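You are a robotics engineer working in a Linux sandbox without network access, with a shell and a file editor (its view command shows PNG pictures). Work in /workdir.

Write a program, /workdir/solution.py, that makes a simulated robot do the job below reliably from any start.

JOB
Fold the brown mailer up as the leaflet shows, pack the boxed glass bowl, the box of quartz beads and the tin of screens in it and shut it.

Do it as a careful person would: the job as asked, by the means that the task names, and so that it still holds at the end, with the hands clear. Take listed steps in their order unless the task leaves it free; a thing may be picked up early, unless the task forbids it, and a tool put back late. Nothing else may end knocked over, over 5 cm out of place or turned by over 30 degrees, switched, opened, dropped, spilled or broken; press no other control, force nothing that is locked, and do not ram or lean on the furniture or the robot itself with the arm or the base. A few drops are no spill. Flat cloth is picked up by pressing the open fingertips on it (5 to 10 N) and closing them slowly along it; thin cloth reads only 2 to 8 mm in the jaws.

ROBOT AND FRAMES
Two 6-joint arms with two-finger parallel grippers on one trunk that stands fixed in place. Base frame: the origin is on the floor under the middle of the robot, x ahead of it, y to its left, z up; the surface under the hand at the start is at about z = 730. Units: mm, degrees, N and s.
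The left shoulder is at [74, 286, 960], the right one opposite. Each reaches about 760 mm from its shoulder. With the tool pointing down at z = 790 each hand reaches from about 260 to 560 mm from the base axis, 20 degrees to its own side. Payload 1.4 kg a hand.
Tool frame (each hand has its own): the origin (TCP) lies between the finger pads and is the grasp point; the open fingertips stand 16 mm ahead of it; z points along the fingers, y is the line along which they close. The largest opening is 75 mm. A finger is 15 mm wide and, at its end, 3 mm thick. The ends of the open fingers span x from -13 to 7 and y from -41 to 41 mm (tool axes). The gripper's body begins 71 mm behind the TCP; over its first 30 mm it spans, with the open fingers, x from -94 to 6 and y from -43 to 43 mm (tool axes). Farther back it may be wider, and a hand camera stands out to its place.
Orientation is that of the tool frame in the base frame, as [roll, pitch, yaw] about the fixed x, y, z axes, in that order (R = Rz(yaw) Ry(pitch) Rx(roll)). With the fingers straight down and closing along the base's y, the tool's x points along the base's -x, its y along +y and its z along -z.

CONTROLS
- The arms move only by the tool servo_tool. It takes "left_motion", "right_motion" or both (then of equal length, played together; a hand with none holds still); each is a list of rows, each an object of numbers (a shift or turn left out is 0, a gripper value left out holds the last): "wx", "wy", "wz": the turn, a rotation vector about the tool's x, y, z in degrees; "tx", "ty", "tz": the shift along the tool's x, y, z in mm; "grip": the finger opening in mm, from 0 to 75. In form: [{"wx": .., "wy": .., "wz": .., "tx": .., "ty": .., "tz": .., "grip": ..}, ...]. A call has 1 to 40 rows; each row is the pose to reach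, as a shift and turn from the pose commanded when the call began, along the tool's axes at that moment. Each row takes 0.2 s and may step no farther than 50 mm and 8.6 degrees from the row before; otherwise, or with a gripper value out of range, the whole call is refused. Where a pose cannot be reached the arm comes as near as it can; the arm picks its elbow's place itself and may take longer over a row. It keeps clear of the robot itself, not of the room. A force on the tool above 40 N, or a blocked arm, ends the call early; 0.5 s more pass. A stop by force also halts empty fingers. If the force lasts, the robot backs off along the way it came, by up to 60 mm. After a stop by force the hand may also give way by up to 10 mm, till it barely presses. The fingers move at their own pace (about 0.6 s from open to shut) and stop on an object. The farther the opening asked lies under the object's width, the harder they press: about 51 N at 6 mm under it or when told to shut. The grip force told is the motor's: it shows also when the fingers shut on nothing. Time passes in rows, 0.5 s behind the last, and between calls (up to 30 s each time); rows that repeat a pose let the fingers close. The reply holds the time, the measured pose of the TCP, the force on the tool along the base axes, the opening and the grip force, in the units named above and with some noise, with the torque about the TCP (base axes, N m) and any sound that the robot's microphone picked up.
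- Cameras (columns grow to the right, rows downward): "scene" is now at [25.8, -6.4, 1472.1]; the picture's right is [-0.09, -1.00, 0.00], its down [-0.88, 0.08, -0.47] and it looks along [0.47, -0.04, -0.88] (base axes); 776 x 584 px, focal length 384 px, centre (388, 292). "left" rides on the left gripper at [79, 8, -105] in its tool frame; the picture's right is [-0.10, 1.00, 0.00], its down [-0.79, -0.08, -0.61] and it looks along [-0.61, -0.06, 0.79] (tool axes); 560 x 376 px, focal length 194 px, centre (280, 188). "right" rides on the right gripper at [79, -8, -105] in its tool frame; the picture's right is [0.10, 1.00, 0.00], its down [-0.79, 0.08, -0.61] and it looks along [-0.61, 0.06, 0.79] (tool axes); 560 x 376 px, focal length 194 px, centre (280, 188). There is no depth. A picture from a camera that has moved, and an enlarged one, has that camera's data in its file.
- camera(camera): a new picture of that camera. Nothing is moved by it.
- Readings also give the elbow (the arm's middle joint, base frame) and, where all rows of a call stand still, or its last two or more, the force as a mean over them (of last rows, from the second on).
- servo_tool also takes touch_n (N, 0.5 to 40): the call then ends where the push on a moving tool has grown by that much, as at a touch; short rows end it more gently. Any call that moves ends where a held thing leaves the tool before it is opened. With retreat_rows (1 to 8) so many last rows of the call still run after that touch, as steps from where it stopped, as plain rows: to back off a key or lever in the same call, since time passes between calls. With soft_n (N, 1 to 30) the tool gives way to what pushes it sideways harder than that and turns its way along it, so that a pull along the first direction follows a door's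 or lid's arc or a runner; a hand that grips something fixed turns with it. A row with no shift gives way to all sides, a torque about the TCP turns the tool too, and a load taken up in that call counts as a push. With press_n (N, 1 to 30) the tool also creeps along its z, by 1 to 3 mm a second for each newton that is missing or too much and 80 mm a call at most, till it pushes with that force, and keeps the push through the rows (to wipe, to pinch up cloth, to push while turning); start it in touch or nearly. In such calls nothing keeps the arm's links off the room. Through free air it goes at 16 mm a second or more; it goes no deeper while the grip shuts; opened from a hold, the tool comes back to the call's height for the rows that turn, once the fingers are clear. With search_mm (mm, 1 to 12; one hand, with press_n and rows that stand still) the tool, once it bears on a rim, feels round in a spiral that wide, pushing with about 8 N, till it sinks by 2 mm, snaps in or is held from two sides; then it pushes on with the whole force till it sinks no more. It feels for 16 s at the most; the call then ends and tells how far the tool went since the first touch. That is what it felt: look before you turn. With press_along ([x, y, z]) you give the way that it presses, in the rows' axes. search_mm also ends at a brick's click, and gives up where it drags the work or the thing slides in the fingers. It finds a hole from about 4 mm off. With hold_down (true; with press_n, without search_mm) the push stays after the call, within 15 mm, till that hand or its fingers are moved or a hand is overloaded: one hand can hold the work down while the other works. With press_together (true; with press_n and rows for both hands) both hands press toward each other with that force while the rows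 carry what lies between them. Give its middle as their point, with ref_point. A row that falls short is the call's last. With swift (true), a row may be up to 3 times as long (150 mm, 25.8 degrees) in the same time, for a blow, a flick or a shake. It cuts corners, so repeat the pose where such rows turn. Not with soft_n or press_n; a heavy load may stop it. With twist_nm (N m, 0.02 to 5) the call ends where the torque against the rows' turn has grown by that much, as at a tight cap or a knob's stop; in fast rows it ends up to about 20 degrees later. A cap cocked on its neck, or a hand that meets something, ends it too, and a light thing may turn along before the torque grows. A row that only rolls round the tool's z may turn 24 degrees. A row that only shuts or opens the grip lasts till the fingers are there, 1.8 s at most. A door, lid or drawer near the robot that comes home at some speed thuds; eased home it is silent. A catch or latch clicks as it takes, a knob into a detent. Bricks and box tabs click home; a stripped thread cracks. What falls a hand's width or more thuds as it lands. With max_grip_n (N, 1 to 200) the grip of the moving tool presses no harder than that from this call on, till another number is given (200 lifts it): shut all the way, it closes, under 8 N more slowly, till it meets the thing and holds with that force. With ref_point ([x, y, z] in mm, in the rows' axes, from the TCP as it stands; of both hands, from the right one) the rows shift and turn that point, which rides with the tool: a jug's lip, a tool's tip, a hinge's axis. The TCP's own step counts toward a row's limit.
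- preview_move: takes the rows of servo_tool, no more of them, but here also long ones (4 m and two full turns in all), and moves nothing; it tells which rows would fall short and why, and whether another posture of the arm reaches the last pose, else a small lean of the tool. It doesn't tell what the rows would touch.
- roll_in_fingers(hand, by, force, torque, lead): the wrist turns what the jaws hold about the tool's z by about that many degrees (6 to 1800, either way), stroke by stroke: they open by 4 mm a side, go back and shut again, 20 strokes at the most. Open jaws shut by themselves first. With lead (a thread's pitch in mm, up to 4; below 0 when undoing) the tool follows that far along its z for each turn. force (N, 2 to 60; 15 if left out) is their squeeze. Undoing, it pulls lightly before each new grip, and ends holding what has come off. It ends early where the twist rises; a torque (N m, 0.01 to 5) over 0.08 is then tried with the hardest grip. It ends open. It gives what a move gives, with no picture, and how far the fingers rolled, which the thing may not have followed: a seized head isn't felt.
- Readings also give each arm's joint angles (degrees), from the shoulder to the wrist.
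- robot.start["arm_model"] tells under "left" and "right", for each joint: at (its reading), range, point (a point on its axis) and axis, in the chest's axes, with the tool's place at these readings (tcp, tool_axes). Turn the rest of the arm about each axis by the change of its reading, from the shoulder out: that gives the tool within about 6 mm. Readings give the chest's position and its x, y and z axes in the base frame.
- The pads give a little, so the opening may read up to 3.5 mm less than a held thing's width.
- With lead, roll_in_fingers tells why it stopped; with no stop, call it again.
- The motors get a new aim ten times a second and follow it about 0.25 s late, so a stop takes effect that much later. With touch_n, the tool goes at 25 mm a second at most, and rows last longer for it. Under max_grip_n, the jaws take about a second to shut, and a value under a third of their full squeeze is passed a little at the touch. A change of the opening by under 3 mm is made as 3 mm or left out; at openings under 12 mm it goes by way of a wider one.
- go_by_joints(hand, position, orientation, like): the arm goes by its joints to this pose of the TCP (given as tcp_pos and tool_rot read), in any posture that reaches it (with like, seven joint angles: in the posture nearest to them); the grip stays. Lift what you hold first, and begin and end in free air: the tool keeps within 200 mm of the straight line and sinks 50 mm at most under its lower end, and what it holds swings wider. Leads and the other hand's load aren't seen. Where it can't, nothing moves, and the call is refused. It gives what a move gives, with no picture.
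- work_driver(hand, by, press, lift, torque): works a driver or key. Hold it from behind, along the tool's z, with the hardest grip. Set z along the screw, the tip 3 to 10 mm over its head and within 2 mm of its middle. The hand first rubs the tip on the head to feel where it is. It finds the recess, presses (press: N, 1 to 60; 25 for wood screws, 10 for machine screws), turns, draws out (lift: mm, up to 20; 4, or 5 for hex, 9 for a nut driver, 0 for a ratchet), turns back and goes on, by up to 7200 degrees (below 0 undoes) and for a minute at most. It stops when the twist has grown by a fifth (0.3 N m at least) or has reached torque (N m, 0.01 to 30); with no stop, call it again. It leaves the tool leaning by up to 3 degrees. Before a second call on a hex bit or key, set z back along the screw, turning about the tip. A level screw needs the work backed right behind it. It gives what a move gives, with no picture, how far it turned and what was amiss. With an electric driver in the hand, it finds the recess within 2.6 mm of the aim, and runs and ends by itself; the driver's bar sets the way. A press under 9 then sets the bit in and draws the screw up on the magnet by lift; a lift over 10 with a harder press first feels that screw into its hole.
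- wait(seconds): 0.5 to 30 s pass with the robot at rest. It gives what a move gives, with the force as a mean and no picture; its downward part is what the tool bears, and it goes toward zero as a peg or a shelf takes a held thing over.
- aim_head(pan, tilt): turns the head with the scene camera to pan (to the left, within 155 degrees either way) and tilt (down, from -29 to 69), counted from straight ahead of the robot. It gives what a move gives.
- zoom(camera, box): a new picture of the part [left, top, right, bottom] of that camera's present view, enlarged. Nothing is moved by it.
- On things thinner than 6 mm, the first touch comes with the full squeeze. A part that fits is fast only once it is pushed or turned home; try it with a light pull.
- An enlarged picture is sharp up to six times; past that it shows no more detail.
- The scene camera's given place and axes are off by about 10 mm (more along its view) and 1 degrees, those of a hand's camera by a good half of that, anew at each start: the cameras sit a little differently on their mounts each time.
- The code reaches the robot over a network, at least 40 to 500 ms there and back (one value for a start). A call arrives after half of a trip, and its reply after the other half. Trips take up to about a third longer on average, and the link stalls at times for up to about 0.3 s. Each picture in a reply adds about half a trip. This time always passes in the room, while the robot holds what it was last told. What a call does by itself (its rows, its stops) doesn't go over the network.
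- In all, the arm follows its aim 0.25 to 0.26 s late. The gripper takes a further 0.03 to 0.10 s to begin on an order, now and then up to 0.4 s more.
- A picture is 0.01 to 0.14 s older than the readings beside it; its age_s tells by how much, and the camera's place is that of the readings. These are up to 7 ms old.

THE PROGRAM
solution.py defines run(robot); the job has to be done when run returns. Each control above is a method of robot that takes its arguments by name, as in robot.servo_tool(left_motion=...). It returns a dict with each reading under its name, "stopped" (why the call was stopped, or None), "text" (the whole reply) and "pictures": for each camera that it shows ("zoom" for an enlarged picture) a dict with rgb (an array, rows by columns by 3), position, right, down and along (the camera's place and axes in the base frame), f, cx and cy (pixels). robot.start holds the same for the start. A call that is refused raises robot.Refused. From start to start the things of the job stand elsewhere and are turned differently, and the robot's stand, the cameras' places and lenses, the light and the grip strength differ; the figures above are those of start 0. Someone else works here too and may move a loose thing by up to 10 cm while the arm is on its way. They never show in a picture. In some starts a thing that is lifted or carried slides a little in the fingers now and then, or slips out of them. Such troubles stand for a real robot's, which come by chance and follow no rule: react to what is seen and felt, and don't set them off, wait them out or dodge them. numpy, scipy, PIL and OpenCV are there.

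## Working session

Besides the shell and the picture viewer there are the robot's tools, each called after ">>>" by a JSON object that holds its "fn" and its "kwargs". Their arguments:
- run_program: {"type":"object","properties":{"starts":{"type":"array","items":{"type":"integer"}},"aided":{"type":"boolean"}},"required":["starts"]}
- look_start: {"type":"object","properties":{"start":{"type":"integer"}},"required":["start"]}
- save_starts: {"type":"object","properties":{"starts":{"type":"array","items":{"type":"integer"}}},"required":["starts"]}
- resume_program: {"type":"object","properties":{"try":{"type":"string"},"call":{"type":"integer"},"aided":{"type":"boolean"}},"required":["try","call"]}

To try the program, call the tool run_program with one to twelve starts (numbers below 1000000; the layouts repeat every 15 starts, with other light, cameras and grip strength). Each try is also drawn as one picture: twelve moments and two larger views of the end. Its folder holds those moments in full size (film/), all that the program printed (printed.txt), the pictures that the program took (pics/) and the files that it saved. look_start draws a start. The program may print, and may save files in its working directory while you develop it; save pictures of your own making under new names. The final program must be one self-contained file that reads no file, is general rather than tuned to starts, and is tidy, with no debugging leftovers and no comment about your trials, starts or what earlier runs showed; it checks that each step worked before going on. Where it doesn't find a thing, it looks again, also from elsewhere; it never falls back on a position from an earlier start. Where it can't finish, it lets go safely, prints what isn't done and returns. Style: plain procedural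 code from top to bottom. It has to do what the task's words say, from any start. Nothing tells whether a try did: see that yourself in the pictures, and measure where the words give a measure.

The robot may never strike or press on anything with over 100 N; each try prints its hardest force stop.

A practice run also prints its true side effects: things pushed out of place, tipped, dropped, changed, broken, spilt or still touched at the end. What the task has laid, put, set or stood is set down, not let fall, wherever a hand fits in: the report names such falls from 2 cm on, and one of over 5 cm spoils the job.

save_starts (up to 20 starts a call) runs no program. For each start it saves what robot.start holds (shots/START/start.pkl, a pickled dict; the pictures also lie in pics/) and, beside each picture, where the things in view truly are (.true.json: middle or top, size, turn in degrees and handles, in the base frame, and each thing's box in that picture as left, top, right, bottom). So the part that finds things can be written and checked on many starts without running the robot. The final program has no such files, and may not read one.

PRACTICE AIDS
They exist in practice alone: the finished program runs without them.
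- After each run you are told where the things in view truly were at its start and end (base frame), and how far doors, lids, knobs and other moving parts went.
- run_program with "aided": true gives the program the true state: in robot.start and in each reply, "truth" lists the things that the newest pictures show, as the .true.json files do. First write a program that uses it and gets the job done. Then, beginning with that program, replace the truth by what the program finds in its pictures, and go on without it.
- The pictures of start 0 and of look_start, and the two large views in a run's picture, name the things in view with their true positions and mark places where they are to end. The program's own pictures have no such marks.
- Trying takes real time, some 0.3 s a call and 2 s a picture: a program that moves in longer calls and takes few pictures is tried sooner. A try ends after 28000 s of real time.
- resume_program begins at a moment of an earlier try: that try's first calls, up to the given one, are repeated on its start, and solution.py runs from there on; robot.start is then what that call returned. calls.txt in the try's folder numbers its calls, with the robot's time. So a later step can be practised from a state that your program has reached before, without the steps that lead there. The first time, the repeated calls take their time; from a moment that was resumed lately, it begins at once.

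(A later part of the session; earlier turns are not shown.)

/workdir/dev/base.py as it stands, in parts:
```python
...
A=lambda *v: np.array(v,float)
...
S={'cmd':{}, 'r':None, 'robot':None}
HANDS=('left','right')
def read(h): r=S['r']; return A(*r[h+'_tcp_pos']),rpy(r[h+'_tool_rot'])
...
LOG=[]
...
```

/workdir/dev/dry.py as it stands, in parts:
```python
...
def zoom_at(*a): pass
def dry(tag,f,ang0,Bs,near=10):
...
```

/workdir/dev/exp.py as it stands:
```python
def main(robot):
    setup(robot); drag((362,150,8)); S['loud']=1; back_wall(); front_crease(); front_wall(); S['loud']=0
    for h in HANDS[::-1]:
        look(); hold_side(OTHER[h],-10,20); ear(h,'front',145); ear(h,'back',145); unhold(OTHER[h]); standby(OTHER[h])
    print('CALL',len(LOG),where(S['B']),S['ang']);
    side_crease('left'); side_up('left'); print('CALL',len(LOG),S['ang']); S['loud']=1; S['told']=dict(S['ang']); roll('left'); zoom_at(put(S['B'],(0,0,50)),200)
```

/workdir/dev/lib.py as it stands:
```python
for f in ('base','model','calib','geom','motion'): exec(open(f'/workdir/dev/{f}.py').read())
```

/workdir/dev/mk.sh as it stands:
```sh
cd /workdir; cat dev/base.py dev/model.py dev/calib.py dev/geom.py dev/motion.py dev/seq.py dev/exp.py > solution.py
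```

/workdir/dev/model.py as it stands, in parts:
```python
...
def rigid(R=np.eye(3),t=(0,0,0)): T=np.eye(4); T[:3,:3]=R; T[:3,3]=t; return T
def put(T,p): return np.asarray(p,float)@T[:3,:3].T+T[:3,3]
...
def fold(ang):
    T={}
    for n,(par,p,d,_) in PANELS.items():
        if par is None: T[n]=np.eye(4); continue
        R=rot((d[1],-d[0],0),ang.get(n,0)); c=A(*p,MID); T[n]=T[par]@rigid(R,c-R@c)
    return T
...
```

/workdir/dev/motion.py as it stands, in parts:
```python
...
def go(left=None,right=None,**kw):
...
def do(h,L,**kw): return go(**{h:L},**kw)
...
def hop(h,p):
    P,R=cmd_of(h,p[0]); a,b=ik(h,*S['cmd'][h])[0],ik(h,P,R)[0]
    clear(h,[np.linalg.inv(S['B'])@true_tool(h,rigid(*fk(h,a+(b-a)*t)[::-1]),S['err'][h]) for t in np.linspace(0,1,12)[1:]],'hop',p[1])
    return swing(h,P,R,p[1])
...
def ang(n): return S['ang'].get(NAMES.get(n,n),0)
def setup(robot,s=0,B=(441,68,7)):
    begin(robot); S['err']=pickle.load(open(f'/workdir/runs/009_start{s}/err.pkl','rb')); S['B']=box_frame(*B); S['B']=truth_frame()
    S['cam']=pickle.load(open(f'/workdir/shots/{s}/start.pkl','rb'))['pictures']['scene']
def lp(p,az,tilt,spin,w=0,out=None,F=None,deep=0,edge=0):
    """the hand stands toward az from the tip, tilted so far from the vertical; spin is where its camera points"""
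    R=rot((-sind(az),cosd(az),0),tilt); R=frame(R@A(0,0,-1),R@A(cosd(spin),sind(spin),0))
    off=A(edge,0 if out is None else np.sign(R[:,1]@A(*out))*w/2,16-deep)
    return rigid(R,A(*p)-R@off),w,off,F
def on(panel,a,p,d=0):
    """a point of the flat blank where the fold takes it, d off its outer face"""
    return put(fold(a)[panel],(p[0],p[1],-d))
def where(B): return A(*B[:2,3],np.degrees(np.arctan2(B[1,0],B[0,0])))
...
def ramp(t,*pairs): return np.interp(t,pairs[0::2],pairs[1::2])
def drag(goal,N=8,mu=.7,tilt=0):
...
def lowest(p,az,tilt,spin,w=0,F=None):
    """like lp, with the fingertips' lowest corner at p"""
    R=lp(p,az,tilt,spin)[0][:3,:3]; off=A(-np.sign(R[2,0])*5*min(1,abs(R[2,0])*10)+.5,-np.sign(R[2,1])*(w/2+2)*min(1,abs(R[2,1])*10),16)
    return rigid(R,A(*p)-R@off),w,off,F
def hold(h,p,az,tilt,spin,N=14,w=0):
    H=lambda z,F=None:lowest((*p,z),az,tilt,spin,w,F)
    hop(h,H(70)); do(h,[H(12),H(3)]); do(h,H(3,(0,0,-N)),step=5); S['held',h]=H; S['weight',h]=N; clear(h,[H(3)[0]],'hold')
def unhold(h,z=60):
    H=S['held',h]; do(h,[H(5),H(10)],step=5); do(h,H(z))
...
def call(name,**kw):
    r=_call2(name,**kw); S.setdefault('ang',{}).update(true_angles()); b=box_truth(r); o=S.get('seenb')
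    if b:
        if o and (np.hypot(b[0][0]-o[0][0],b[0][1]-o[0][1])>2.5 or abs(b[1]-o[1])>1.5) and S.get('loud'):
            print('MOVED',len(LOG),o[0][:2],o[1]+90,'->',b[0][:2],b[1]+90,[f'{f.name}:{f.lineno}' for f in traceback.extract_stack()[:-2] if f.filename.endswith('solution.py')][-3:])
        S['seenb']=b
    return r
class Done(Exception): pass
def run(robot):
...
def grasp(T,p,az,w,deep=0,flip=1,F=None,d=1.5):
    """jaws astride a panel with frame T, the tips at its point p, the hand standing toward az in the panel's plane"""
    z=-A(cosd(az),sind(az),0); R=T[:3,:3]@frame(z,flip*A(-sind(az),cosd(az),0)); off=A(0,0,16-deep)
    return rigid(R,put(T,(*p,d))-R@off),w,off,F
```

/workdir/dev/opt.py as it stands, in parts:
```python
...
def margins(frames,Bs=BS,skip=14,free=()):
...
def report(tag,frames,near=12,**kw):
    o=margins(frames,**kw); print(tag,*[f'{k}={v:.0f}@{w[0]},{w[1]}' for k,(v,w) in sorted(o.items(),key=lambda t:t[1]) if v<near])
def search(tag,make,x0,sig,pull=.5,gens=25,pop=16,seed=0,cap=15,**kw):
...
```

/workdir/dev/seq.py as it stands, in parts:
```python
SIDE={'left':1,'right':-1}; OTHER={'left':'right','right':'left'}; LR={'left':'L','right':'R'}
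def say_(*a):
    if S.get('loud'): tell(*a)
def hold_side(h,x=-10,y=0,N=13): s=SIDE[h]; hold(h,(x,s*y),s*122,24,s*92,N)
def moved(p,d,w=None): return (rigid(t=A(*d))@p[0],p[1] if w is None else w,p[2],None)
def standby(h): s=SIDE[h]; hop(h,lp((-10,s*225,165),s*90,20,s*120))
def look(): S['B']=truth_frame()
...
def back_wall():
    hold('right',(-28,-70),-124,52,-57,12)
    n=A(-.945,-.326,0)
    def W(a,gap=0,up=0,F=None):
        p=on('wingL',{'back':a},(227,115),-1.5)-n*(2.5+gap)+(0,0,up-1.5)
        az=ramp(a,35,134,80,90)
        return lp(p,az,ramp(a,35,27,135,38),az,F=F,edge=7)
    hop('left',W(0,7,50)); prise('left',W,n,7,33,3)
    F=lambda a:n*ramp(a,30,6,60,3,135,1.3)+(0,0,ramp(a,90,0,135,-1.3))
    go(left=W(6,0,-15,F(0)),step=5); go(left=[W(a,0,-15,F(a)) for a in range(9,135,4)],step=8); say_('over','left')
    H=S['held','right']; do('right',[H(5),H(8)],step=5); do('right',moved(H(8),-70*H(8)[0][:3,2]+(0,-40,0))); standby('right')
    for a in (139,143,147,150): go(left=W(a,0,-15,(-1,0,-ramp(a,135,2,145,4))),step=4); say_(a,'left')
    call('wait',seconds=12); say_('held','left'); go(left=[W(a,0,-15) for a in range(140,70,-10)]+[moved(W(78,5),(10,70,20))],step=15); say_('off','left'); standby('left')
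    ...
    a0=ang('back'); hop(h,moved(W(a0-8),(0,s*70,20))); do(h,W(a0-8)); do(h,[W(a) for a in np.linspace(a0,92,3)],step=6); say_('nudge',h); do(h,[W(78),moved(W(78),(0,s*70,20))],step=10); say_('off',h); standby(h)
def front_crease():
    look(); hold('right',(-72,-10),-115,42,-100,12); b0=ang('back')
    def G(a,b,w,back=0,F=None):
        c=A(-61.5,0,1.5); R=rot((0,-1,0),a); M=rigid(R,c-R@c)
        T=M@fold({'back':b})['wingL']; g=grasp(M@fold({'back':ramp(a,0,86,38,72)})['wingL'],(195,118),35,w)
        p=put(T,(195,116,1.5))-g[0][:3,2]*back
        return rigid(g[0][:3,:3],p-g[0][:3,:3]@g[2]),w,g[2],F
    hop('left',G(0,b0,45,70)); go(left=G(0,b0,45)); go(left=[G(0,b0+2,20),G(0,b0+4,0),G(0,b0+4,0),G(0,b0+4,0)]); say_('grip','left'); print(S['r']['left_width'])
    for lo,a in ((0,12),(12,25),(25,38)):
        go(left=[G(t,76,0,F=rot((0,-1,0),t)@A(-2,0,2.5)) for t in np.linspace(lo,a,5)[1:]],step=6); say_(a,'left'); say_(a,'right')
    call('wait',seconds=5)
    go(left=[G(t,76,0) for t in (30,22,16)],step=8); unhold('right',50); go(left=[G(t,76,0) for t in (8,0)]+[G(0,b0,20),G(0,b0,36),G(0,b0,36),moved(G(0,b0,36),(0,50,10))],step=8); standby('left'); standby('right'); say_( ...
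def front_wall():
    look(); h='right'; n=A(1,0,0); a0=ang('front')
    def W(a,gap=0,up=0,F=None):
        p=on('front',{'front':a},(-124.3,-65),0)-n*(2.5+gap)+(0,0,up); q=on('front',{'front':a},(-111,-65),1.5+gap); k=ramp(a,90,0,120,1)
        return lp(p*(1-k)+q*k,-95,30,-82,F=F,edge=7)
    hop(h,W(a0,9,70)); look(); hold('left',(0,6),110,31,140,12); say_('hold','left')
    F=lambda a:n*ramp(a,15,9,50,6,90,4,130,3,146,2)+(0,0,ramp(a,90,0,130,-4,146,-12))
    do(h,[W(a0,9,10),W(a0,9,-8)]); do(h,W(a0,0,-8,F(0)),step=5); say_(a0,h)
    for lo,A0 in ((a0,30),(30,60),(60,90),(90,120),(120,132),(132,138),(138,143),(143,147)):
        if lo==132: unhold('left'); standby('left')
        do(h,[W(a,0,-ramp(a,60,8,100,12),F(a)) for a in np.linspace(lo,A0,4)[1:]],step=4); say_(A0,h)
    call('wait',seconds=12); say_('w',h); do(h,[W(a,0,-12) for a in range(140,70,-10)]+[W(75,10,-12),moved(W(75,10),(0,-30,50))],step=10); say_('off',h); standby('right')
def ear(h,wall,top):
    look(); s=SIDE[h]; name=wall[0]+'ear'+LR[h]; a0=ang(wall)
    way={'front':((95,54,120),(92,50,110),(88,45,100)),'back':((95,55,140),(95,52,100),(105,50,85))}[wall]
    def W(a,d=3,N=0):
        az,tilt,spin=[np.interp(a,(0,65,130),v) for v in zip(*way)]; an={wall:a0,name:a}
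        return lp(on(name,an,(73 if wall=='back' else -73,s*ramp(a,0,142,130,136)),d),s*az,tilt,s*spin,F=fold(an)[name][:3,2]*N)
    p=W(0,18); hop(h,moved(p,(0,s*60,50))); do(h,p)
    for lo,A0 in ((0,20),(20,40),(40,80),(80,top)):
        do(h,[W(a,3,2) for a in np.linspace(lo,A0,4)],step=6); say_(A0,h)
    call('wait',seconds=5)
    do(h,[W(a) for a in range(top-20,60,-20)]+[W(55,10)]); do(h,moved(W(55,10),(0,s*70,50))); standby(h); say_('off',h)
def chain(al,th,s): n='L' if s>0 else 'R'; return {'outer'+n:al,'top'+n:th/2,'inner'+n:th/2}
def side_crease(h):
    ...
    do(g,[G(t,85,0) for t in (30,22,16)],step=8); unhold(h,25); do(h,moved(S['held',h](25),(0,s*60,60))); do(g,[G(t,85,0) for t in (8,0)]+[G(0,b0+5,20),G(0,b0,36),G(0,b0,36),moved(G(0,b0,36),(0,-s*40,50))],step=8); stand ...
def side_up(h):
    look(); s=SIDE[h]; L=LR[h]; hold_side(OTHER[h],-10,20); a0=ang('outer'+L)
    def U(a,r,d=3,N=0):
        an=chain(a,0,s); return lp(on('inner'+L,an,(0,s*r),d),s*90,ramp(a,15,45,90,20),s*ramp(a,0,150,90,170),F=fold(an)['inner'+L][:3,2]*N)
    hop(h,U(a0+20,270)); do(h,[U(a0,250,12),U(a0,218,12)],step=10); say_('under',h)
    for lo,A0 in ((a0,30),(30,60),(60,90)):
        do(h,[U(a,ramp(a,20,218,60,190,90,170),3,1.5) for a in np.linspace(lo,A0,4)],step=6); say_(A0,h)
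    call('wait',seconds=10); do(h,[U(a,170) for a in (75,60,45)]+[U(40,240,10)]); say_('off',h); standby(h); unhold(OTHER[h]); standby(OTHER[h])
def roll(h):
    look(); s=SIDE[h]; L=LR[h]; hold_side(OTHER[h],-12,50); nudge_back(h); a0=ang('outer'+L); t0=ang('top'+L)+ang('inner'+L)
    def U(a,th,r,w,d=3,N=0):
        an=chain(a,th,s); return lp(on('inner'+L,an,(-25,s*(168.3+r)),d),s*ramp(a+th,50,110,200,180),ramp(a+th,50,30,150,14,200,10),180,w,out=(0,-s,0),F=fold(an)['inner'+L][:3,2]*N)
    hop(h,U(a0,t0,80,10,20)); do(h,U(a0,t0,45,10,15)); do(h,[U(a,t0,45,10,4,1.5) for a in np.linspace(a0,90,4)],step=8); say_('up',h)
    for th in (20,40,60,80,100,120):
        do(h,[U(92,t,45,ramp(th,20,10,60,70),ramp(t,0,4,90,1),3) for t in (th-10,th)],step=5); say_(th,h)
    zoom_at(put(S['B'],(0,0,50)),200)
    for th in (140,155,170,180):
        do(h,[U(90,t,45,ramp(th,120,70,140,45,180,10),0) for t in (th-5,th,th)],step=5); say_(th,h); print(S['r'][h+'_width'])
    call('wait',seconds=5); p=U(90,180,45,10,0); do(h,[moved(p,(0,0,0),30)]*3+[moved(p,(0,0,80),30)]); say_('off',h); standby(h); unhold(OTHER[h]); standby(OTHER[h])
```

>>> {"fn": "run_program", "kwargs": {"starts": [0], "aided": true}}

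```text
start 0: the program ran to its end; ended at 158 s after 50 calls; force stops 1, the hardest at 45 N; side effects: spares mailer front is still touched; picture: runs/060_start0/film.png
truly, at the start (base frame, mm): brown mailer middle [441.0, 68.0, 731.0], turned -83.0 degrees; boxed glass bowl middle [322.0, -175.0, 742.0], turned 13.0 degrees; brown mailer inside top [445.0, 68.0, 733.0], turned -83.0 degrees; box of quartz beads middle [299.0, -296.0, 739.0], turned -43.0 degrees; tin of screens middle [421.0, -313.0, 739.0], turned -63.0 degrees; brown mailer front wall middle [349.0, 57.0, 731.0], turned to 0.0 degrees (shut 90.0, open 0.0); brown mailer right front ear middle [364.0, -65.0, 731.0], turned to -0.0 degrees (shut 90.0, open 0.0); brown mailer left front ear middle [336.0, 178.0, 731.0], turned to -0.0 degrees (shut 90.0, open 0.0); brown mailer right inner wall middle [464.0, -130.0, 731.0], turned to 0.0 degrees (shut 90.0, open 0.0); brown mailer right wall top middle [460.0, -96.0, 731.0], turned to 0.0 degrees (shut 90.0, open 0.0); brown mailer right outer wall middle [456.0, -62.0, 731.0], turned to 0.0 degrees (shut 90.0, open 0.0); brown mailer left outer wall middle [426.0, 197.0, 731.0], turned to 0.0 degrees (shut 90.0, open 0.0); brown mailer left wall top middle [422.0, 231.0, 731.0], turned to 0.0 degrees (shut 90.0, open 0.0); mailer leaflet middle [649.0, -285.0, 863.0], turned -90.0 degrees; brown mailer back wall middle [534.0, 78.0, 731.0], turned to -0.0 degrees (shut 90.0, open 0.0); brown mailer left inner wall middle [418.0, 265.0, 731.0], turned to 0.0 degrees (shut 90.0, open 0.0)
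truly, at the end (base frame, mm): brown mailer middle [319.0, 113.0, 735.0], turned -40.0 degrees; boxed glass bowl middle [322.0, -175.0, 742.0], turned 13.0 degrees; brown mailer inside top [322.0, 116.0, 737.0], turned -40.0 degrees; box of quartz beads middle [299.0, -296.0, 739.0], turned -43.0 degrees; tin of screens middle [421.0, -313.0, 739.0], turned -63.0 degrees; brown mailer front wall middle [260.0, 41.0, 732.0], turned to 3.6 degrees (shut 90.0, open 0.0); brown mailer right front ear middle [355.0, -36.0, 732.0], turned to 1.3 degrees (shut 90.0, open 0.0); brown mailer left back ear middle [269.0, 244.0, 768.0], turned to 0.0 degrees (shut 90.0, open 0.0); brown mailer left lid wing middle [293.0, 254.0, 859.0], turned to 0.2 degrees (shut 90.0, open 0.0); brown mailer left inner wall middle [166.0, 240.0, 736.0], turned to -0.0 degrees (shut 90.0, open 0.0); brown mailer left wall top middle [192.0, 218.0, 735.0], turned to 0.5 degrees (shut 90.0, open 0.0); brown mailer left outer wall middle [219.0, 195.0, 735.0], turned to 0.1 degrees (shut 90.0, open 0.0); brown mailer right outer wall middle [419.0, 30.0, 736.0], turned to 0.5 degrees (shut 90.0, open 0.0); brown mailer right wall top middle [446.0, 8.0, 736.0], turned to 0.3 degrees (shut 90.0, open 0.0); brown mailer left front ear middle [167.0, 120.0, 732.0], turned to 0.1 degrees (shut 90.0, open 0.0); brown mailer back wall middle [364.0, 166.0, 770.0], turned to 71.5 degrees (shut 90.0, open 0.0)
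truly, parts that move: brown mailer front wall turns from 90 (shut) to 0 (open) degrees: 0 at the start, 0 to 19.7 on the way, 3.6 at the end; brown mailer right front ear turns from 90 (shut) to 0 (open) degrees: -0 at the start, -0 to 1.3 on the way, 1.3 at the end; brown mailer left front ear turns from 90 (shut) to 0 (open) degrees: -0 at the start, -0 to 0.1 on the way, 0.1 at the end; brown mailer right inner wall turns from 90 (shut) to 0 (open) degrees: 0 at the start, 0 to 0 on the way, -0 at the end; brown mailer right wall top turns from 90 (shut) to 0 (open) degrees: 0 at the start, 0 to 0.3 on the way, 0.3 at the end; brown mailer right outer wall turns from 90 (shut) to 0 (open) degrees: 0 at the start, 0 to 2.1 on the way, 0.5 at the end; brown mailer left outer wall turns from 90 (shut) to 0 (open) degrees: 0 at the start, -0.1 to 0.1 on the way, 0.1 at the end; brown mailer left wall top turns from 90 (shut) to 0 (open) degrees: 0 at the start, 0 to 0.7 on the way, 0.5 at the end
(362, 150, 8) [364.  144.3   7.7]
11.0 l [222. 116.  27.] F [10.  2. -3.] back=6 wingL=4 lid=5 box[364, 145, 731],8,0 
33 l [198. 116.  87.] F [10.  3. -1.] back=22 wingL=10 lid=14  
prise 33 True l [198. 116.  87.] F [10.  3. -1.]  
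rest l [234. 118.   3.] F [-1. -1.  2.] back=6 wingL=-0 lid=-2  
over l [-52. 116. 106.] F [ 4. -0.  1.] back=131 wingL=3 lid=8 box[362, 146, 731],9,0 
NEAR hop right 21 ['back_wall', 'standby', 'hop'] wingR=-4@2/11
MOVED 22 [361, 146] 10 -> [340, 151] 30 ['standby:417', 'hop:343', 'swing:329']
MOVED 23 [340, 151] 30 -> [320, 142] 41 ['main:516', 'back_wall:444', 'go:315']
139 l [-66. 119.  92.] F [ 1. -0.  2.] back=103 wingL=2 lid=3 box[320, 142, 732],41,0 
MOVED 24 [320, 142] 41 -> [313, 132] 46 ['main:516', 'back_wall:444', 'go:315']
143 l [-73. 119.  81.] F [3. 1. 0.] back=98 box[313, 132, 731],46,0 
147 l [-79. 119.  72.] F [-3.  1.  1.] back=100  
150 l [-84. 118.  65.] F [1. 1. 3.] back=103 box[312, 132, 732],46,0 
held l [-85. 119.  64.] F [-1.  0.  2.] box[312, 132, 731],46,0 
MOVED 28 [312, 132] 46 -> [313, 105] 51 ['main:516', 'back_wall:445', 'go:315']
off l [112. 189. 182.] F [-6. -2. -1.] back=73 lid=1 box[313, 105, 732],51,0 
grip l [ 84. 116. 133.] F [1. 0. 0.] back=77 wingL=-2 lid=7 box[314, 106, 732],51,0 
2.0
12 l [ 56. 116. 160.] F [ 1. -0. -5.] front=12 outerR=2 back=79 lid=2 box[313, 105, 744],51,12 
12 r [-74. -12.   0.] F [-2.  1. 15.]  
SHORT left row 6 (row 6: the arm would meet the robot's body; short by 7.0 mm and 1.0 degrees)
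25 l [ 35. 116. 175.] F [ 2.  3. -4.] front=20 lid=-1 box[312, 104, 752],50,20 
25 r [-73. -12.   1.] F [-2. -1. 14.]  
SHORT left row 1 (row 1: the arm would meet the robot's body; short by 5.0 mm and 1.0 degrees)
38 l [ 35. 115. 175.] F [ 2.  2. -5.]  
38 r [-73. -12.   1.] F [-2. -2. 15.]  
SHORT left row 1 (row 1: the arm would meet the robot's body; short by 8.0 mm and 2.0 degrees)
MOVED 42 [312, 104] 51 -> [310, 101] 51 ['unhold:393', 'do:320', 'go:315']
MOVED 43 [310, 101] 51 -> [319, 113] 50 ['main:516', 'front_crease:460', 'go:315']
off l [ 58. 173. 151.] F [-0.  2. -1.] front=8 back=73 wingL=0 lid=1 box[319, 113, 731],50,0 
hold l [ 66. 191.  74.] F [-1. -1.  1.]  
STOP stopped in row 4 (right hand): the force on the tool passed its limit at 45 N (t
gave up stop
```

```bash
cd /workdir; python3 - <<'E'
s=open('dev/seq.py').read()
s=s.replace("do('right',moved(H(8),-70*H(8)[0][:3,2]+(0,-40,0))); standby('right')","do('right',[moved(H(8),(-10,-50,20)),moved(H(8),(-10,-120,45)),moved(H(8),(-10,-130,100))],step=20); standby('right')")
open('dev/seq.py','w').write(s)
s=open('dev/motion.py').read()
s=s.replace("        S['seenb']=b\n","        S['seenb']=b\n        if S.get('strict') and not b[2] and (np.hypot(*(A(*b[0][:2])-S['B'][:2,3]))>25 or abs((b[1]+90-where(S['B'])[2]+180)%360-180)>12): raise Done(f'box shoved {len(LOG)} {b}')\n")
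open('dev/motion.py','w').write(s)
s=open('dev/exp.py').read()
s=s.replace("drag((362,150,8)); S['loud']=1;","drag((362,150,8)); S['loud']=1; S['strict']=1;")
open('dev/exp.py','w').write(s)
E
sh dev/mk.sh
```

```text
(no output)
```

>>> {"fn": "run_program", "kwargs": {"starts": [0], "aided": true}}

```text
start 0: the program ran to its end; ended at 96 s after 28 calls; force stops 0; side effects: spares mailer flap is still touched; picture: runs/061_start0/film.png
truly, at the start (base frame, mm): brown mailer middle [441.0, 68.0, 731.0], turned -83.0 degrees; boxed glass bowl middle [322.0, -175.0, 742.0], turned 13.0 degrees; brown mailer inside top [445.0, 68.0, 733.0], turned -83.0 degrees; box of quartz beads middle [299.0, -296.0, 739.0], turned -43.0 degrees; tin of screens middle [421.0, -313.0, 739.0], turned -63.0 degrees; brown mailer front wall middle [349.0, 57.0, 731.0], turned to 0.0 degrees (shut 90.0, open 0.0); brown mailer right front ear middle [364.0, -65.0, 731.0], turned to -0.0 degrees (shut 90.0, open 0.0); brown mailer left front ear middle [336.0, 178.0, 731.0], turned to -0.0 degrees (shut 90.0, open 0.0); brown mailer right inner wall middle [464.0, -130.0, 731.0], turned to 0.0 degrees (shut 90.0, open 0.0); brown mailer right wall top middle [460.0, -96.0, 731.0], turned to 0.0 degrees (shut 90.0, open 0.0); brown mailer right outer wall middle [456.0, -62.0, 731.0], turned to 0.0 degrees (shut 90.0, open 0.0); brown mailer left outer wall middle [426.0, 197.0, 731.0], turned to 0.0 degrees (shut 90.0, open 0.0); brown mailer left wall top middle [422.0, 231.0, 731.0], turned to 0.0 degrees (shut 90.0, open 0.0); mailer leaflet middle [649.0, -285.0, 863.0], turned -90.0 degrees; brown mailer back wall middle [534.0, 78.0, 731.0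], turned to -0.0 degrees (shut 90.0, open 0.0); brown mailer left inner wall middle [418.0, 265.0, 731.0], turned to 0.0 degrees (shut 90.0, open 0.0)
truly, at the end (base frame, mm): brown mailer middle [341.0, 153.0, 732.0], turned -65.0 degrees; boxed glass bowl middle [322.0, -175.0, 742.0], turned 13.0 degrees; brown mailer inside top [345.0, 155.0, 733.0], turned -65.0 degrees; box of quartz beads middle [299.0, -296.0, 739.0], turned -43.0 degrees; tin of screens middle [421.0, -313.0, 739.0], turned -63.0 degrees; brown mailer left lid wing middle [279.0, 246.0, 827.0], turned to 2.9 degrees (shut 90.0, open 0.0); brown mailer left back ear middle [329.0, 283.0, 756.0], turned to 0.0 degrees (shut 90.0, open 0.0); brown mailer left outer wall middle [287.0, 271.0, 732.0], turned to 0.0 degrees (shut 90.0, open 0.0); brown mailer left wall top middle [272.0, 303.0, 732.0], turned to 0.5 degrees (shut 90.0, open 0.0); brown mailer lid middle [327.0, 147.0, 827.0], turned to 4.2 degrees (shut 90.0, open 0.0); brown mailer left inner wall middle [258.0, 334.0, 732.0], turned to -0.0 degrees (shut 90.0, open 0.0); brown mailer left front ear middle [206.0, 226.0, 732.0], turned to 0.1 degrees (shut 90.0, open 0.0); brown mailer tuck flap middle [275.0, 123.0, 893.0], turned to -0.1 degrees (shut 90.0, open 0.0); brown mailer back wall middle [380.0, 171.0, 757.0], turned to 126.8 degrees (shut 90.0, open 0.0); brown mailer right lid wing middle [373.0, 46.0, 828.0], turned to 0.0 degrees (shut 90.0, open 0.0); brown mailer front wall middle [257.0, 115.0, 732.0], turned to 0.1 degrees (shut 90.0, open 0.0)
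truly, parts that move: brown mailer front wall turns from 90 (shut) to 0 (open) degrees: 0 at the start, 0 to 0.1 on the way, 0.1 at the end; brown mailer right front ear turns from 90 (shut) to 0 (open) degrees: -0 at the start, -0 to -0 on the way, 0 at the end; brown mailer left front ear turns from 90 (shut) to 0 (open) degrees: -0 at the start, -0 to 0.1 on the way, 0.1 at the end; brown mailer right inner wall turns from 90 (shut) to 0 (open) degrees: 0 at the start, 0 to 0 on the way, -0 at the end; brown mailer right wall top turns from 90 (shut) to 0 (open) degrees: 0 at the start, 0 to 0.3 on the way, 0.3 at the end; brown mailer right outer wall turns from 90 (shut) to 0 (open) degrees: 0 at the start, 0 to 0 on the way, 0 at the end; brown mailer left outer wall turns from 90 (shut) to 0 (open) degrees: 0 at the start, -0.1 to 0.1 on the way, 0 at the end; brown mailer left wall top turns from 90 (shut) to 0 (open) degrees: 0 at the start, 0 to 0.7 on the way, 0.5 at the end
(362, 150, 8) [364.  144.6   7.7]
11.0 l [223. 116.  27.] F [ 9.  3. -1.] back=6 wingL=4 lid=5 box[365, 145, 731],8,0 
33 l [172. 107.  82.] F [ 5.  1. -2.] back=1 wingL=-0 lid=-1 box[364, 146, 731],8,0 
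prise 33 False l [172. 107.  82.] F [ 5.  1. -2.]  
11.0 l [222. 116.  27.] F [ 9.  3. -2.] back=7 wingL=3 lid=3  
33 l [197. 116.  87.] F [11.  3. -2.] back=22 wingL=10 lid=13 box[363, 146, 731],9,0 
prise 33 True l [197. 116.  87.] F [11.  3. -2.]  
rest l [236. 118.   0.] F [-8.  1.  1.] back=6 wingL=-0 lid=-2  
over l [-52. 116. 104.] F [ 4. -0. -0.] back=131 wingL=3 lid=8 box[360, 146, 731],11,0 
MOVED 27 [359, 146] 11 -> [358, 148] 13 ['standby:418', 'hop:343', 'swing:329']
MOVED 28 [358, 148] 13 -> [343, 153] 23 ['main:517', 'back_wall:445', 'go:315']
gave up box shoved 28 ([343, 153, 732], -67, 0)
```

```bash
cd /workdir; cat > /tmp/d.py <<'E'
exec(open('/workdir/dev/opt.py').read())
for Bs in ([(365,150,8)],[(400,130,5)],[(430,130,0)],[(400,100,-10)]):
  for az in (35,50,60,70,80):
    for flip in (1,-1):
        fr=[({'back':a},{'left':grasp(fold({'back':a})['wingL'],(190,112),az,3,flip=flip)}) for a in (72,90,110,130,147)]
        o=margins(fr,Bs=Bs,free=('l:wingL',))
        if min(v for v,_ in o.values())>-25: report(f'{Bs[0]} {az} {flip}',fr,Bs=Bs,free=('l:wingL',))
E
python3 /tmp/d.py
```

```text
(365, 150, 8) 50 -1 l:body=-15@4,0 l:q4=6@0,0 l:reach=11@4,0
(365, 150, 8) 60 -1 l:body=-10@4,0 l:q4=3@0,0 l:q5=10@4,0
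(365, 150, 8) 70 -1 l:q4=-2@0,0 l:body=-2@4,0 l:innerL=4@4,0 l:table=4@4,0 l:q5=8@4,0
(400, 130, 5) 35 -1 l:body=-4@4,0 l:q4=-2@0,0 l:reach=3@4,0
(400, 130, 5) 50 1 l:body=-11@4,0 l:q4=-8@0,0 l:reach=-5@4,0
(400, 130, 5) 50 -1 l:q4=-2@0,0
(400, 130, 5) 60 1 l:q4=-10@0,0 l:q6=-4@4,0 l:body=11@4,0
(400, 130, 5) 60 -1 l:q4=-3@0,0 l:q5=10@4,0
(400, 130, 5) 70 -1 l:q4=-9@0,0 l:innerL=4@4,0 l:q5=5@4,0 l:table=7@4,0
(430, 130, 0) 35 1 l:q4=-25@0,0 l:reach=-1@4,0 l:tuck=2@1,0 l:body=10@4,0
(430, 130, 0) 35 -1 l:q4=-25@0,0
```

```bash
cd /workdir; python3 - <<'E'
import pickle
L=pickle.load(open('runs/058_start0/log.pkl','rb'))
for i in range(146,len(L)):
    n,kw,r,c=L[i]
    t={t['name'][13:]:t['now'] for t in r.get('truth',[]) if 'now' in t}
    print(i,n,{k.replace('left ','L').replace(' wall',''):round(v) for k,v in t.items() if 'right' not in k},r.get('left_ft_force'),r.get('left_width'),list(r.keys())[-3:] if i==146 else '')
E
```

```text
146 servo_tool {'Linner': 5, 'Lwall top': 12, 'front': 78, 'Louter': 87, 'Lfront ear': 89, 'Lback ear': 88, 'back': 66} [-5.4, 1.4, 0.3] 10.0 ['chest axes', 'head pan, tilt', 'truth']
147 servo_tool {'Linner': 8, 'Lwall top': 15, 'front': 78, 'Louter': 91, 'Lfront ear': 91, 'Lback ear': 92, 'back': 66} [-0.2, 1.8, 1.2] 10.0 
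148 servo_tool {'Linner': 15, 'Lwall top': 25, 'Louter': 92, 'front': 78, 'Lfront ear': 98, 'Lback ear': 97, 'back': 66} [3.6, 1.2, 1.5] 39.8 
149 servo_tool {'Linner': 16, 'Lwall top': 38, 'Louter': 93, 'Lfront ear': 103, 'Lback ear': 102, 'front': 78, 'back': 66} [-3.2, 0.8, 2.4] 70.0 
150 servo_tool {'Linner': 31, 'Lwall top': 44, 'Louter': 92, 'Lfront ear': 98, 'Lback ear': 101, 'front': 78, 'back': 66} [-2.1, 0.9, 4.0] 70.0 
151 servo_tool {'Lwall top': 34, 'Linner': 62, 'Louter': 91, 'Lfront ear': 95, 'Lback ear': 97, 'front': 78, 'back': 66} [-1.5, 0.0, 4.9] 70.0 
152 servo_tool {'Lwall top': 18, 'Linner': 90, 'Louter': 93, 'Lfront ear': 103, 'Lback ear': 98, 'front': 77, 'back': 66} [1.7, 0.1, 16.5] 70.0 
153 zoom {'Lwall top': 17, 'Linner': 92, 'Louter': 93, 'Lfront ear': 104, 'Lback ear': 98, 'front': 77, 'back': 66} None None 
154 servo_tool {'Linner': 100, 'Lwall top': 12, 'Louter': 92, 'Lfront ear': 99, 'Lback ear': 94, 'front': 77, 'back': 66} [3.7, 1.4, 28.0] 47.2 
155 servo_tool {'Linner': 100, 'Lwall top': 12, 'Louter': 91, 'Lfront ear': 93, 'Lback ear': 92, 'front': 77, 'back': 66} [0.1, 0.9, 17.2] 49.6 
```

View /workdir/runs/058_start0/pics/190_zoom.png

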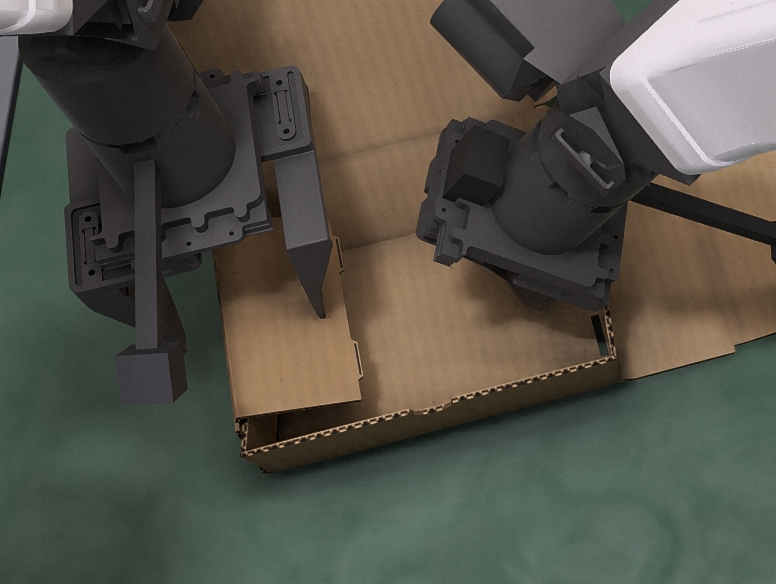

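```bash
cd /workdir; cat > /tmp/d.py <<'E'
exec(open('/workdir/dev/opt.py').read())
Bs=[(360,150,8),(372,130,12)]
def mk(x,y,az,t,sp):
    H=lowest((x,y,3),az,t,sp)
    return [({'back':a,'lid':l,'bearR':e},{'right':H}) for a,l,e in ((6,0,0),(120,3,0),(135,5,0),(148,10,-25))]
search('bh',mk,(-45,-75,-120,56,-55),(4,5,10,5,20),Bs=Bs,free=('r:base','r:table','r:outerR','r:front','r:fearR'),gens=15,pull=2)
Bs=[(380,150,8),(385,125,10)]
def mk2(x,y,az,t,sp,Y,az2,t2,sp2):
    H=lowest((x,y,3),az,t,sp)
    return [({'back':77,'front':a},{'left':H,'right':lp(on('front',{'front':a},(-111,Y),1.5),az2,t2,sp2,edge=7)}) for a in (120,135,148)]
search('fh',mk2,(2,-5,110,31,140,-62,-95,36,-82),(4,5,10,5,20,4,8,5,15),Bs=Bs,free=('l:base','l:table','r:front'),gens=20,pull=2)
E
python3 /tmp/d.py
```

```text
bh [-46, -81, -108, 66, -36] r:wingR=-1@3,0 r:body=2@0,0 r:q4=5@0,0 r:table=6@0,0
fh [10, -9, 119, 27, 129, -61, -104, 40, -59] l:front=9@2,0 l:lid=12@0,0
```

```bash
cd /workdir; python3 - <<'E'
s=open('dev/seq.py').read()
a=s.index("    H=S['held','right']; do('right',[H(5),H(8)]"); b=s.index('def front_crease')
s=s[:a]+'''    call('wait',seconds=10); go(left=[W(a,0,-15) for a in range(130,60,-10)]+[moved(W(70,5),(10,70,20))]); say_('off','left'); standby('left'); unhold('right',90); standby('right')
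def lid_grip(a,w,F=None,back=0):
    g=grasp(fold({'back':a})['lid'],(218,72),35,w,F=F,flip=FLIP); return moved(g,-g[0][:3,2]*back)[:3]+(F,)
FLIP=1
def hold_lid():
    a0=ang('back'); hop('left',lid_grip(a0,45,back=75)); go(left=lid_grip(a0,45)); go(left=[lid_grip(a0,w) for w in (20,0,0,0)]); say_('grip','left')
    go(left=[lid_grip(a,0,(0,0,-6)) for a in np.linspace(a0,93,5)],step=6); say_('upright','left')
def let_lid():
    go(left=[lid_grip(90,w) for w in (0,20,40,40)]); go(left=lid_grip(90,40,back=75)); standby('left')
'''+s[b:]
a=s.index('def front_wall'); b=s.index('def ear(')
s=s[:a]+'''def front_wall():
    look(); h='right'; n=A(1,0,0); a0=ang('front')
    def W(a,gap=0,up=0,F=None):
        p=on('front',{'front':a},(-124.3,-62),0)-n*(2.5+gap)+(0,0,up); q=on('front',{'front':a},(-111,-62),1.5+gap); k=ramp(a,90,0,120,1)
        return lp(p*(1-k)+q*k,ramp(a,70,-95,120,-104),ramp(a,70,30,120,40),ramp(a,70,-82,120,-59),F=F,edge=7)
    hop(h,W(a0,9,70)); look(); hold('left',(10,-9),119,27,129,13); say_('hold','left')
    F=lambda a:n*ramp(a,15,9,50,6,90,4,130,3,146,4)+(0,0,ramp(a,90,0,130,-4,146,-12))
    do(h,[W(a0,9,10),W(a0,9,-8)]); do(h,W(a0,0,-8,F(0)),step=5); say_(a0,h)
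    for lo,A0 in ((a0,30),(30,60),(60,90),(90,120),(120,132),(132,138),(138,143),(143,147)):
        do(h,[W(a,0,-ramp(a,60,8,100,12),F(a)) for a in np.linspace(lo,A0,4)[1:]],step=4); say_(A0,h)
    call('wait',seconds=12); say_('w',h); do(h,[W(a,0,-12) for a in range(140,70,-10)]+[W(75,10,-12),moved(W(75,10),(0,-30,50))],step=10); say_('off',h); standby('right'); unhold('left'); standby('left')
'''+s[b:]
a=s.index('def roll')
s=s[:a]+'''def roll(h):
    look(); s=SIDE[h]; L=LR[h]; a0=ang('outer'+L); t0=ang('top'+L)+ang('inner'+L)
    def U(a,th,r,w,d=3,N=0):
        an=chain(a,th,s); return lp(on('inner'+L,an,(-15,s*(168.3+r)),d),s*ramp(a+th,50,100,200,170),ramp(a+th,50,30,150,14,200,8),-180+ROLLSPIN*s,w,out=(0,-s,0),F=fold(an)['inner'+L][:3,2]*N)
    hop(h,U(a0,t0,80,10,20)); do(h,U(a0,t0,45,10,15)); do(h,[U(a,t0,45,10,4,1.5) for a in np.linspace(a0,90,4)],step=8); say_('up',h)
    for th in (20,40,60,80,100,120):
        do(h,[U(91,t,45,ramp(th,20,10,60,70),ramp(t,0,4,90,1),3) for t in (th-10,th)],step=5); say_(th,h)
    zoom_at(put(S['B'],(0,0,50)),200)
    for th in (140,155,170,180):
        do(h,[U(90,t,45,ramp(th,120,70,140,45,180,10),0) for t in (th-5,th,th)],step=5); say_(th,h); print(S['r'][h+'_width'])
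    call('wait',seconds=5); p=U(90,180,45,10,0); do(h,[moved(p,(0,0,0),30)]*3+[moved(p,(0,0,80),30)]); say_('off',h); standby(h)
ROLLSPIN=0
'''
open('dev/seq.py','w').write(s)
E
cat > /tmp/d.py <<'E'
exec(open('/workdir/dev/dry.py').read())
Bs=[(365,150,8),(385,130,10),(400,100,0),(380,100,-10)]
dry('fw',front_wall,{'back':77,'front':15},Bs[:2])
A1={'back':70,'front':85,'fearL':85,'fearR':85,'bearL':85,'bearR':85,'outerL':16}
dry('sc',lambda:side_crease('right'),A1,Bs)
dry('su',lambda:side_up('right'),{**A1,'outerR':16},Bs)
for FLIP in (1,-1): dry(f'roll{FLIP}',lambda:(hold_lid(),roll('right'),let_lid()),{**A1,'outerR':49,'topR':9},Bs)
E
python3 /tmp/d.py
```

```text
fw  (365, 150, 8)
fw  (385, 130, 10)
sc  (365, 150, 8)
sc  (385, 130, 10)
sc  (400, 100, 0)
sc  (380, 100, -10)
su  (365, 150, 8)
su  (385, 130, 10)
su  (400, 100, 0)
su  (380, 100, -10)
roll1  (365, 150, 8)  l:q4=-31@0
roll1  (385, 130, 10)  l:q4=-28@0
roll1  (400, 100, 0)  l:q4=-28@0
roll1  (380, 100, -10)  l:q4=-32@0
roll-1  (365, 150, 8)  l:q4=-18@0
roll-1  (385, 130, 10)  l:q4=-17@0
roll-1  (400, 100, 0)  l:q4=-29@0
roll-1  (380, 100, -10)  l:q4=-31@0
```

```bash
cd /workdir; cat > /tmp/d.py <<'E'
exec(open('/workdir/dev/opt.py').read())
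Bs=[(365,150,8),(385,130,10),(400,120,0)]
for p in ((222,74),(205,95),(185,110)):
  for az in (20,35,50,65,80):
    for flip in (1,-1):
        fr=[({'back':a},{'left':grasp(fold({'back':a})['lid'],(p[0]+u,p[1]+v),az,w,flip=flip)}) for a,u,v,w in ((68,0,0,3),(93,0,0,3),(68,10,55,40),(90,10,55,40))]
        o=margins(fr,Bs=Bs,free=('l:wingL','l:lid'))
        if min(v for v,_ in o.values())>-12: report(f'{p} {az} {flip}',fr,Bs=Bs,free=('l:wingL','l:lid'))
E
python3 /tmp/d.py
```

```text
(no output)
```

```bash
cd /workdir; sed -i 's/>-12: report/>-30: report/' /tmp/d.py; python3 /tmp/d.py; grep -n "MARGIN\|SHORT" runs/05[4-9]*/printed.txt | head
```

```text
(185, 110) 20 1 l:q4=-29@2,2 l:tuck=-3@1,0
(185, 110) 20 -1 l:q4=-29@2,2
runs/057_start0/printed.txt:5:MARGIN right -11 [ 30.  75.  14.  81.  35. -64.]
runs/057_start0/printed.txt:6:SHORT right row 1 (row 1: joint 4 at its end (1 is at the shoulder); short by 21.0 mm and 0.0 degrees)
runs/057_start0/printed.txt:7:MARGIN right -9 [ 31.  74.  14.  81.  35. -63.]
runs/057_start0/printed.txt:8:SHORT right row 1 (row 1: joint 4 at its end (1 is at the shoulder); short by 22.0 mm and 0.0 degrees)
runs/057_start0/printed.txt:10:MARGIN right -21 [ 37.  69.  14.  86.  27. -58.]
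runs/057_start0/printed.txt:11:SHORT right row 2 (row 2: the arm can't take that pose from this posture; short by 4.0 mm and 0.0 degrees)
runs/057_start0/printed.txt:13:MARGIN right -48 [ 44.  66.  14.  91.  18. -52.]
runs/057_start0/printed.txt:14:SHORT right row 2 (row 2: the arm can't take that pose from this posture; short by 8.0 mm and 1.0 degrees)
runs/057_start0/printed.txt:16:MARGIN right -77 [ 50.  66.  14.  96.   9. -46.]
runs/057_start0/printed.txt:17:SHORT right row 2 (row 2: the arm can't take that pose from this posture; short by 7.0 mm and 1.0 degrees)
```

```bash
cd /workdir; cat > /tmp/d.py <<'E'
exec(open('/workdir/dev/opt.py').read())
def G(a,o,p,az,w,flip):
    g=grasp(fold({'back':o})['lid'],p,az,w,flip=flip); R=g[0][:3,:3]; return rigid(R,put(fold({'back':a})['lid'],(*p,1.5))-R@g[2]),w,g[2],None
for Bs in ([(365,150,8),(385,130,10)],[(400,120,0)]):
 for p in ((222,74),(195,105),(170,100)):
  for az in (20,35,50,65,80):
    for flip in (1,-1):
        fr=[({'back':a},{'left':G(a,o,(p[0]+u,p[1]+v),az,w,flip)}) for a,o,u,v,w in ((68,88,0,0,40),(93,93,0,0,3),(68,88,10,55,40))]
        o=margins(fr,Bs=Bs,free=('l:wingL','l:lid'))
        if min(v for v,_ in o.values())>-10: report(f'{Bs[0]} {p} {az} {flip}',fr,Bs=Bs,free=('l:wingL','l:lid'))
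E
python3 /tmp/d.py
```

```text
(365, 150, 8) (222, 74) 20 1 l:tuck=-7@0,0
(365, 150, 8) (222, 74) 20 -1 l:tuck=-0@1,0
(365, 150, 8) (222, 74) 35 1 l:tuck=-6@0,0
(365, 150, 8) (222, 74) 35 -1 l:tuck=3@1,0
(365, 150, 8) (222, 74) 50 1 l:tuck=-2@0,0 l:q4=10@2,0
(365, 150, 8) (222, 74) 50 -1 l:tuck=12@1,0 l:q4=12@2,0
(365, 150, 8) (222, 74) 65 1 l:q6=-2@2,0 l:tuck=0@1,0
(365, 150, 8) (222, 74) 65 -1 l:q4=2@2,0
(365, 150, 8) (195, 105) 20 1 l:tuck=-7@0,0
(365, 150, 8) (195, 105) 20 -1
(365, 150, 8) (195, 105) 35 1 l:tuck=1@1,0
(365, 150, 8) (195, 105) 35 -1
(365, 150, 8) (195, 105) 50 1 l:q6=7@2,0
(365, 150, 8) (195, 105) 50 -1 l:q4=11@2,0
(365, 150, 8) (195, 105) 65 1 l:q6=-10@2,0
(365, 150, 8) (195, 105) 65 -1 l:q4=-1@2,0
(365, 150, 8) (170, 100) 20 1 l:tuck=-8@1,0
(365, 150, 8) (170, 100) 20 -1 l:tuck=6@1,0
(365, 150, 8) (170, 100) 35 1 l:tuck=-7@0,0
(365, 150, 8) (170, 100) 35 -1
(365, 150, 8) (170, 100) 50 1 l:q6=7@2,0
(365, 150, 8) (170, 100) 50 -1
(365, 150, 8) (170, 100) 65 1 l:q6=-9@2,0
(365, 150, 8) (170, 100) 65 -1 l:q4=4@2,0
(400, 120, 0) (222, 74) 20 1 l:tuck=-7@0,0 l:q4=3@2,0
(400, 120, 0) (222, 74) 20 -1 l:tuck=-0@1,0 l:q4=4@2,0
(400, 120, 0) (222, 74) 35 1 l:tuck=-6@0,0 l:q4=2@2,0
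(400, 120, 0) (222, 74) 35 -1 l:tuck=3@1,0 l:q4=3@2,0
(400, 120, 0) (222, 74) 50 1 l:q4=-3@2,0 l:tuck=-2@0,0
(400, 120, 0) (222, 74) 50 -1 l:q4=-2@2,0 l:tuck=12@1,0
(400, 120, 0) (195, 105) 20 1 l:tuck=-7@0,0 l:q4=9@2,0
(400, 120, 0) (195, 105) 20 -1 l:q4=9@2,0
(400, 120, 0) (195, 105) 35 1 l:tuck=1@1,0 l:q4=6@2,0
(400, 120, 0) (195, 105) 35 -1 l:q4=5@2,0
(400, 120, 0) (195, 105) 50 1 l:q4=-2@2,0
(400, 120, 0) (195, 105) 50 -1 l:q4=-3@2,0
(400, 120, 0) (170, 100) 20 1 l:tuck=-8@1,0
(400, 120, 0) (170, 100) 20 -1 l:tuck=6@1,0
(400, 120, 0) (170, 100) 35 1 l:tuck=-7@0,0
(400, 120, 0) (170, 100) 35 -1
(400, 120, 0) (170, 100) 50 1 l:q4=6@2,0
(400, 120, 0) (170, 100) 50 -1 l:q4=4@2,0
```

```bash
cd /workdir; python3 - <<'E'
s=open('dev/seq.py').read()
a=s.index("def lid_grip"); b=s.index('def front_crease')
s=s[:a]+'''def lid_grip(a,w,F=None,o=None):
    T,_,off,_=grasp(fold({'back':max(a,88)})['lid'],(0,0),40,w,flip=-1); R=T[:3,:3]
    return rigid(R,put(fold({'back':a})['lid'],(205,84,1.5))-R@off),w,off,F
def hold_lid():
    look(); hold_side('right',-10,30); a0=ang('back'); hop('left',moved(lid_grip(a0,50),(0,70,20))); go(left=lid_grip(a0,50)); go(left=[lid_grip(a0+2,30),lid_grip(88,20)]+[lid_grip(91,0)]*3,step=8); say_('grip','left')
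    go(left=lid_grip(93,0,(0,0,-6)),step=6); unhold('right',80); say_('upright','left')
def let_lid():
    go(left=[lid_grip(90,w) for w in (0,20,40,40)]); go(left=moved(lid_grip(90,40),(0,70,20))); standby('left')
'''+s[b:]
open('dev/seq.py','w').write(s)
open('dev/exp.py','w').write('''def main(robot):
    setup(robot); drag((362,150,8)); S['strict']=1; back_wall(); front_crease(); S['loud']=1; front_wall(); S['loud']=0
    for h in HANDS[::-1]:
        look(); hold_side(OTHER[h],-10,20); ear(h,'front',145); ear(h,'back',145); unhold(OTHER[h]); standby(OTHER[h])
    print('CALL',len(LOG),where(S['B']),S['ang']);
    side_crease('left'); side_crease('right'); side_up('right'); print('CALL',len(LOG),S['ang']); S['loud']=1; S['told']=dict(S['ang']); hold_lid(); roll('right'); let_lid(); zoom_at(put(S['B'],(0,0,50)),200)
''')
E
cat > /tmp/d.py <<'E'
exec(open('/workdir/dev/dry.py').read())
Bs=[(365,150,8),(385,130,10),(400,100,0)]
A1={'back':70,'front':85,'fearL':85,'fearR':85,'bearL':85,'bearR':85,'outerL':16}
dry(f'roll',lambda:(hold_lid(),roll('right'),let_lid()),{**A1,'outerR':49,'topR':9},Bs)
E
python3 /tmp/d.py; sh dev/mk.sh
```

```text
roll  (365, 150, 8)  hold right 3 [] innerR=-5@0/1  hop right 9 [] innerR=2@7/11
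roll  (385, 130, 10)  hold right 3 [] innerR=-5@0/1  hop right 9 [] innerR=1@7/11
roll  (400, 100, 0)  l:q4=9@3  hold right 3 [] innerR=-5@0/1  hop right 9 [] innerR=3@7/11
```

```bash
cd /workdir; python3 - <<'E'
s=open('dev/seq.py').read()
a=s.index("def side_up")
s=s[:a]+'''def roll(h):
    s=SIDE[h]; L=LR[h]; a0=ang('outer'+L)
    def U(a,th,r,w=0,d=3,N=0):
        an=chain(a,th,s); k=a+th
        return lp(on('inner'+L,an,(-10,s*(168.3+r)),d),s*ramp(k,50,90,200,170),ramp(k,15,45,90,22,150,14,200,8),s*ramp(k,0,150,90,175),w,out=(0,-s,0),F=fold(an)['inner'+L][:3,2]*N)
    hop(h,U(a0+20,0,100)); do(h,[U(a0,0,82,0,12),U(a0,0,50,0,12)],step=10); say_('under',h)
    for lo,A0 in ((a0,30),(30,60),(60,86)):
        do(h,[U(a,0,ramp(a,20,50,60,25),0,3,1.5) for a in np.linspace(lo,A0,4)],step=6); say_(A0,h)
    do(h,U(86,8,45,10,4,1.5),step=6)
    for th in (20,40,60,80,100,120):
        do(h,[U(91,t,45,ramp(th,20,10,60,70),ramp(t,0,4,90,1),3) for t in (th-10,th)],step=5); say_(th,h)
    zoom_at(put(S['B'],(0,0,50)),200)
    for th in (140,155,170,180):
        do(h,[U(90,t,45,ramp(th,120,70,140,45,180,10),0) for t in (th-5,th,th)],step=5); say_(th,h); print(S['r'][h+'_width'])
    call('wait',seconds=5); p=U(90,180,45,10,0); do(h,[moved(p,(0,0,0),30)]*3+[moved(p,(0,0,80),30)]); say_('off',h); standby(h)
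'''
s=s.replace("unhold('right',80); say_('upright','left')","unhold('right',100); standby('right'); say_('upright','left')").replace("hold_side('right',-10,30); a0=ang('back')","hold_side('right',-10,10); a0=ang('back')")
open('dev/seq.py','w').write(s)
s=open('dev/exp.py').read().replace(" side_up('right');","")
open('dev/exp.py','w').write(s)
E
sed -i "s/'outerR':49,'topR':9/'outerR':16/" /tmp/d.py; python3 /tmp/d.py; sh dev/mk.sh
```

```text
roll  (365, 150, 8)
roll  (385, 130, 10)
roll  (400, 100, 0)  l:q4=9@3
```

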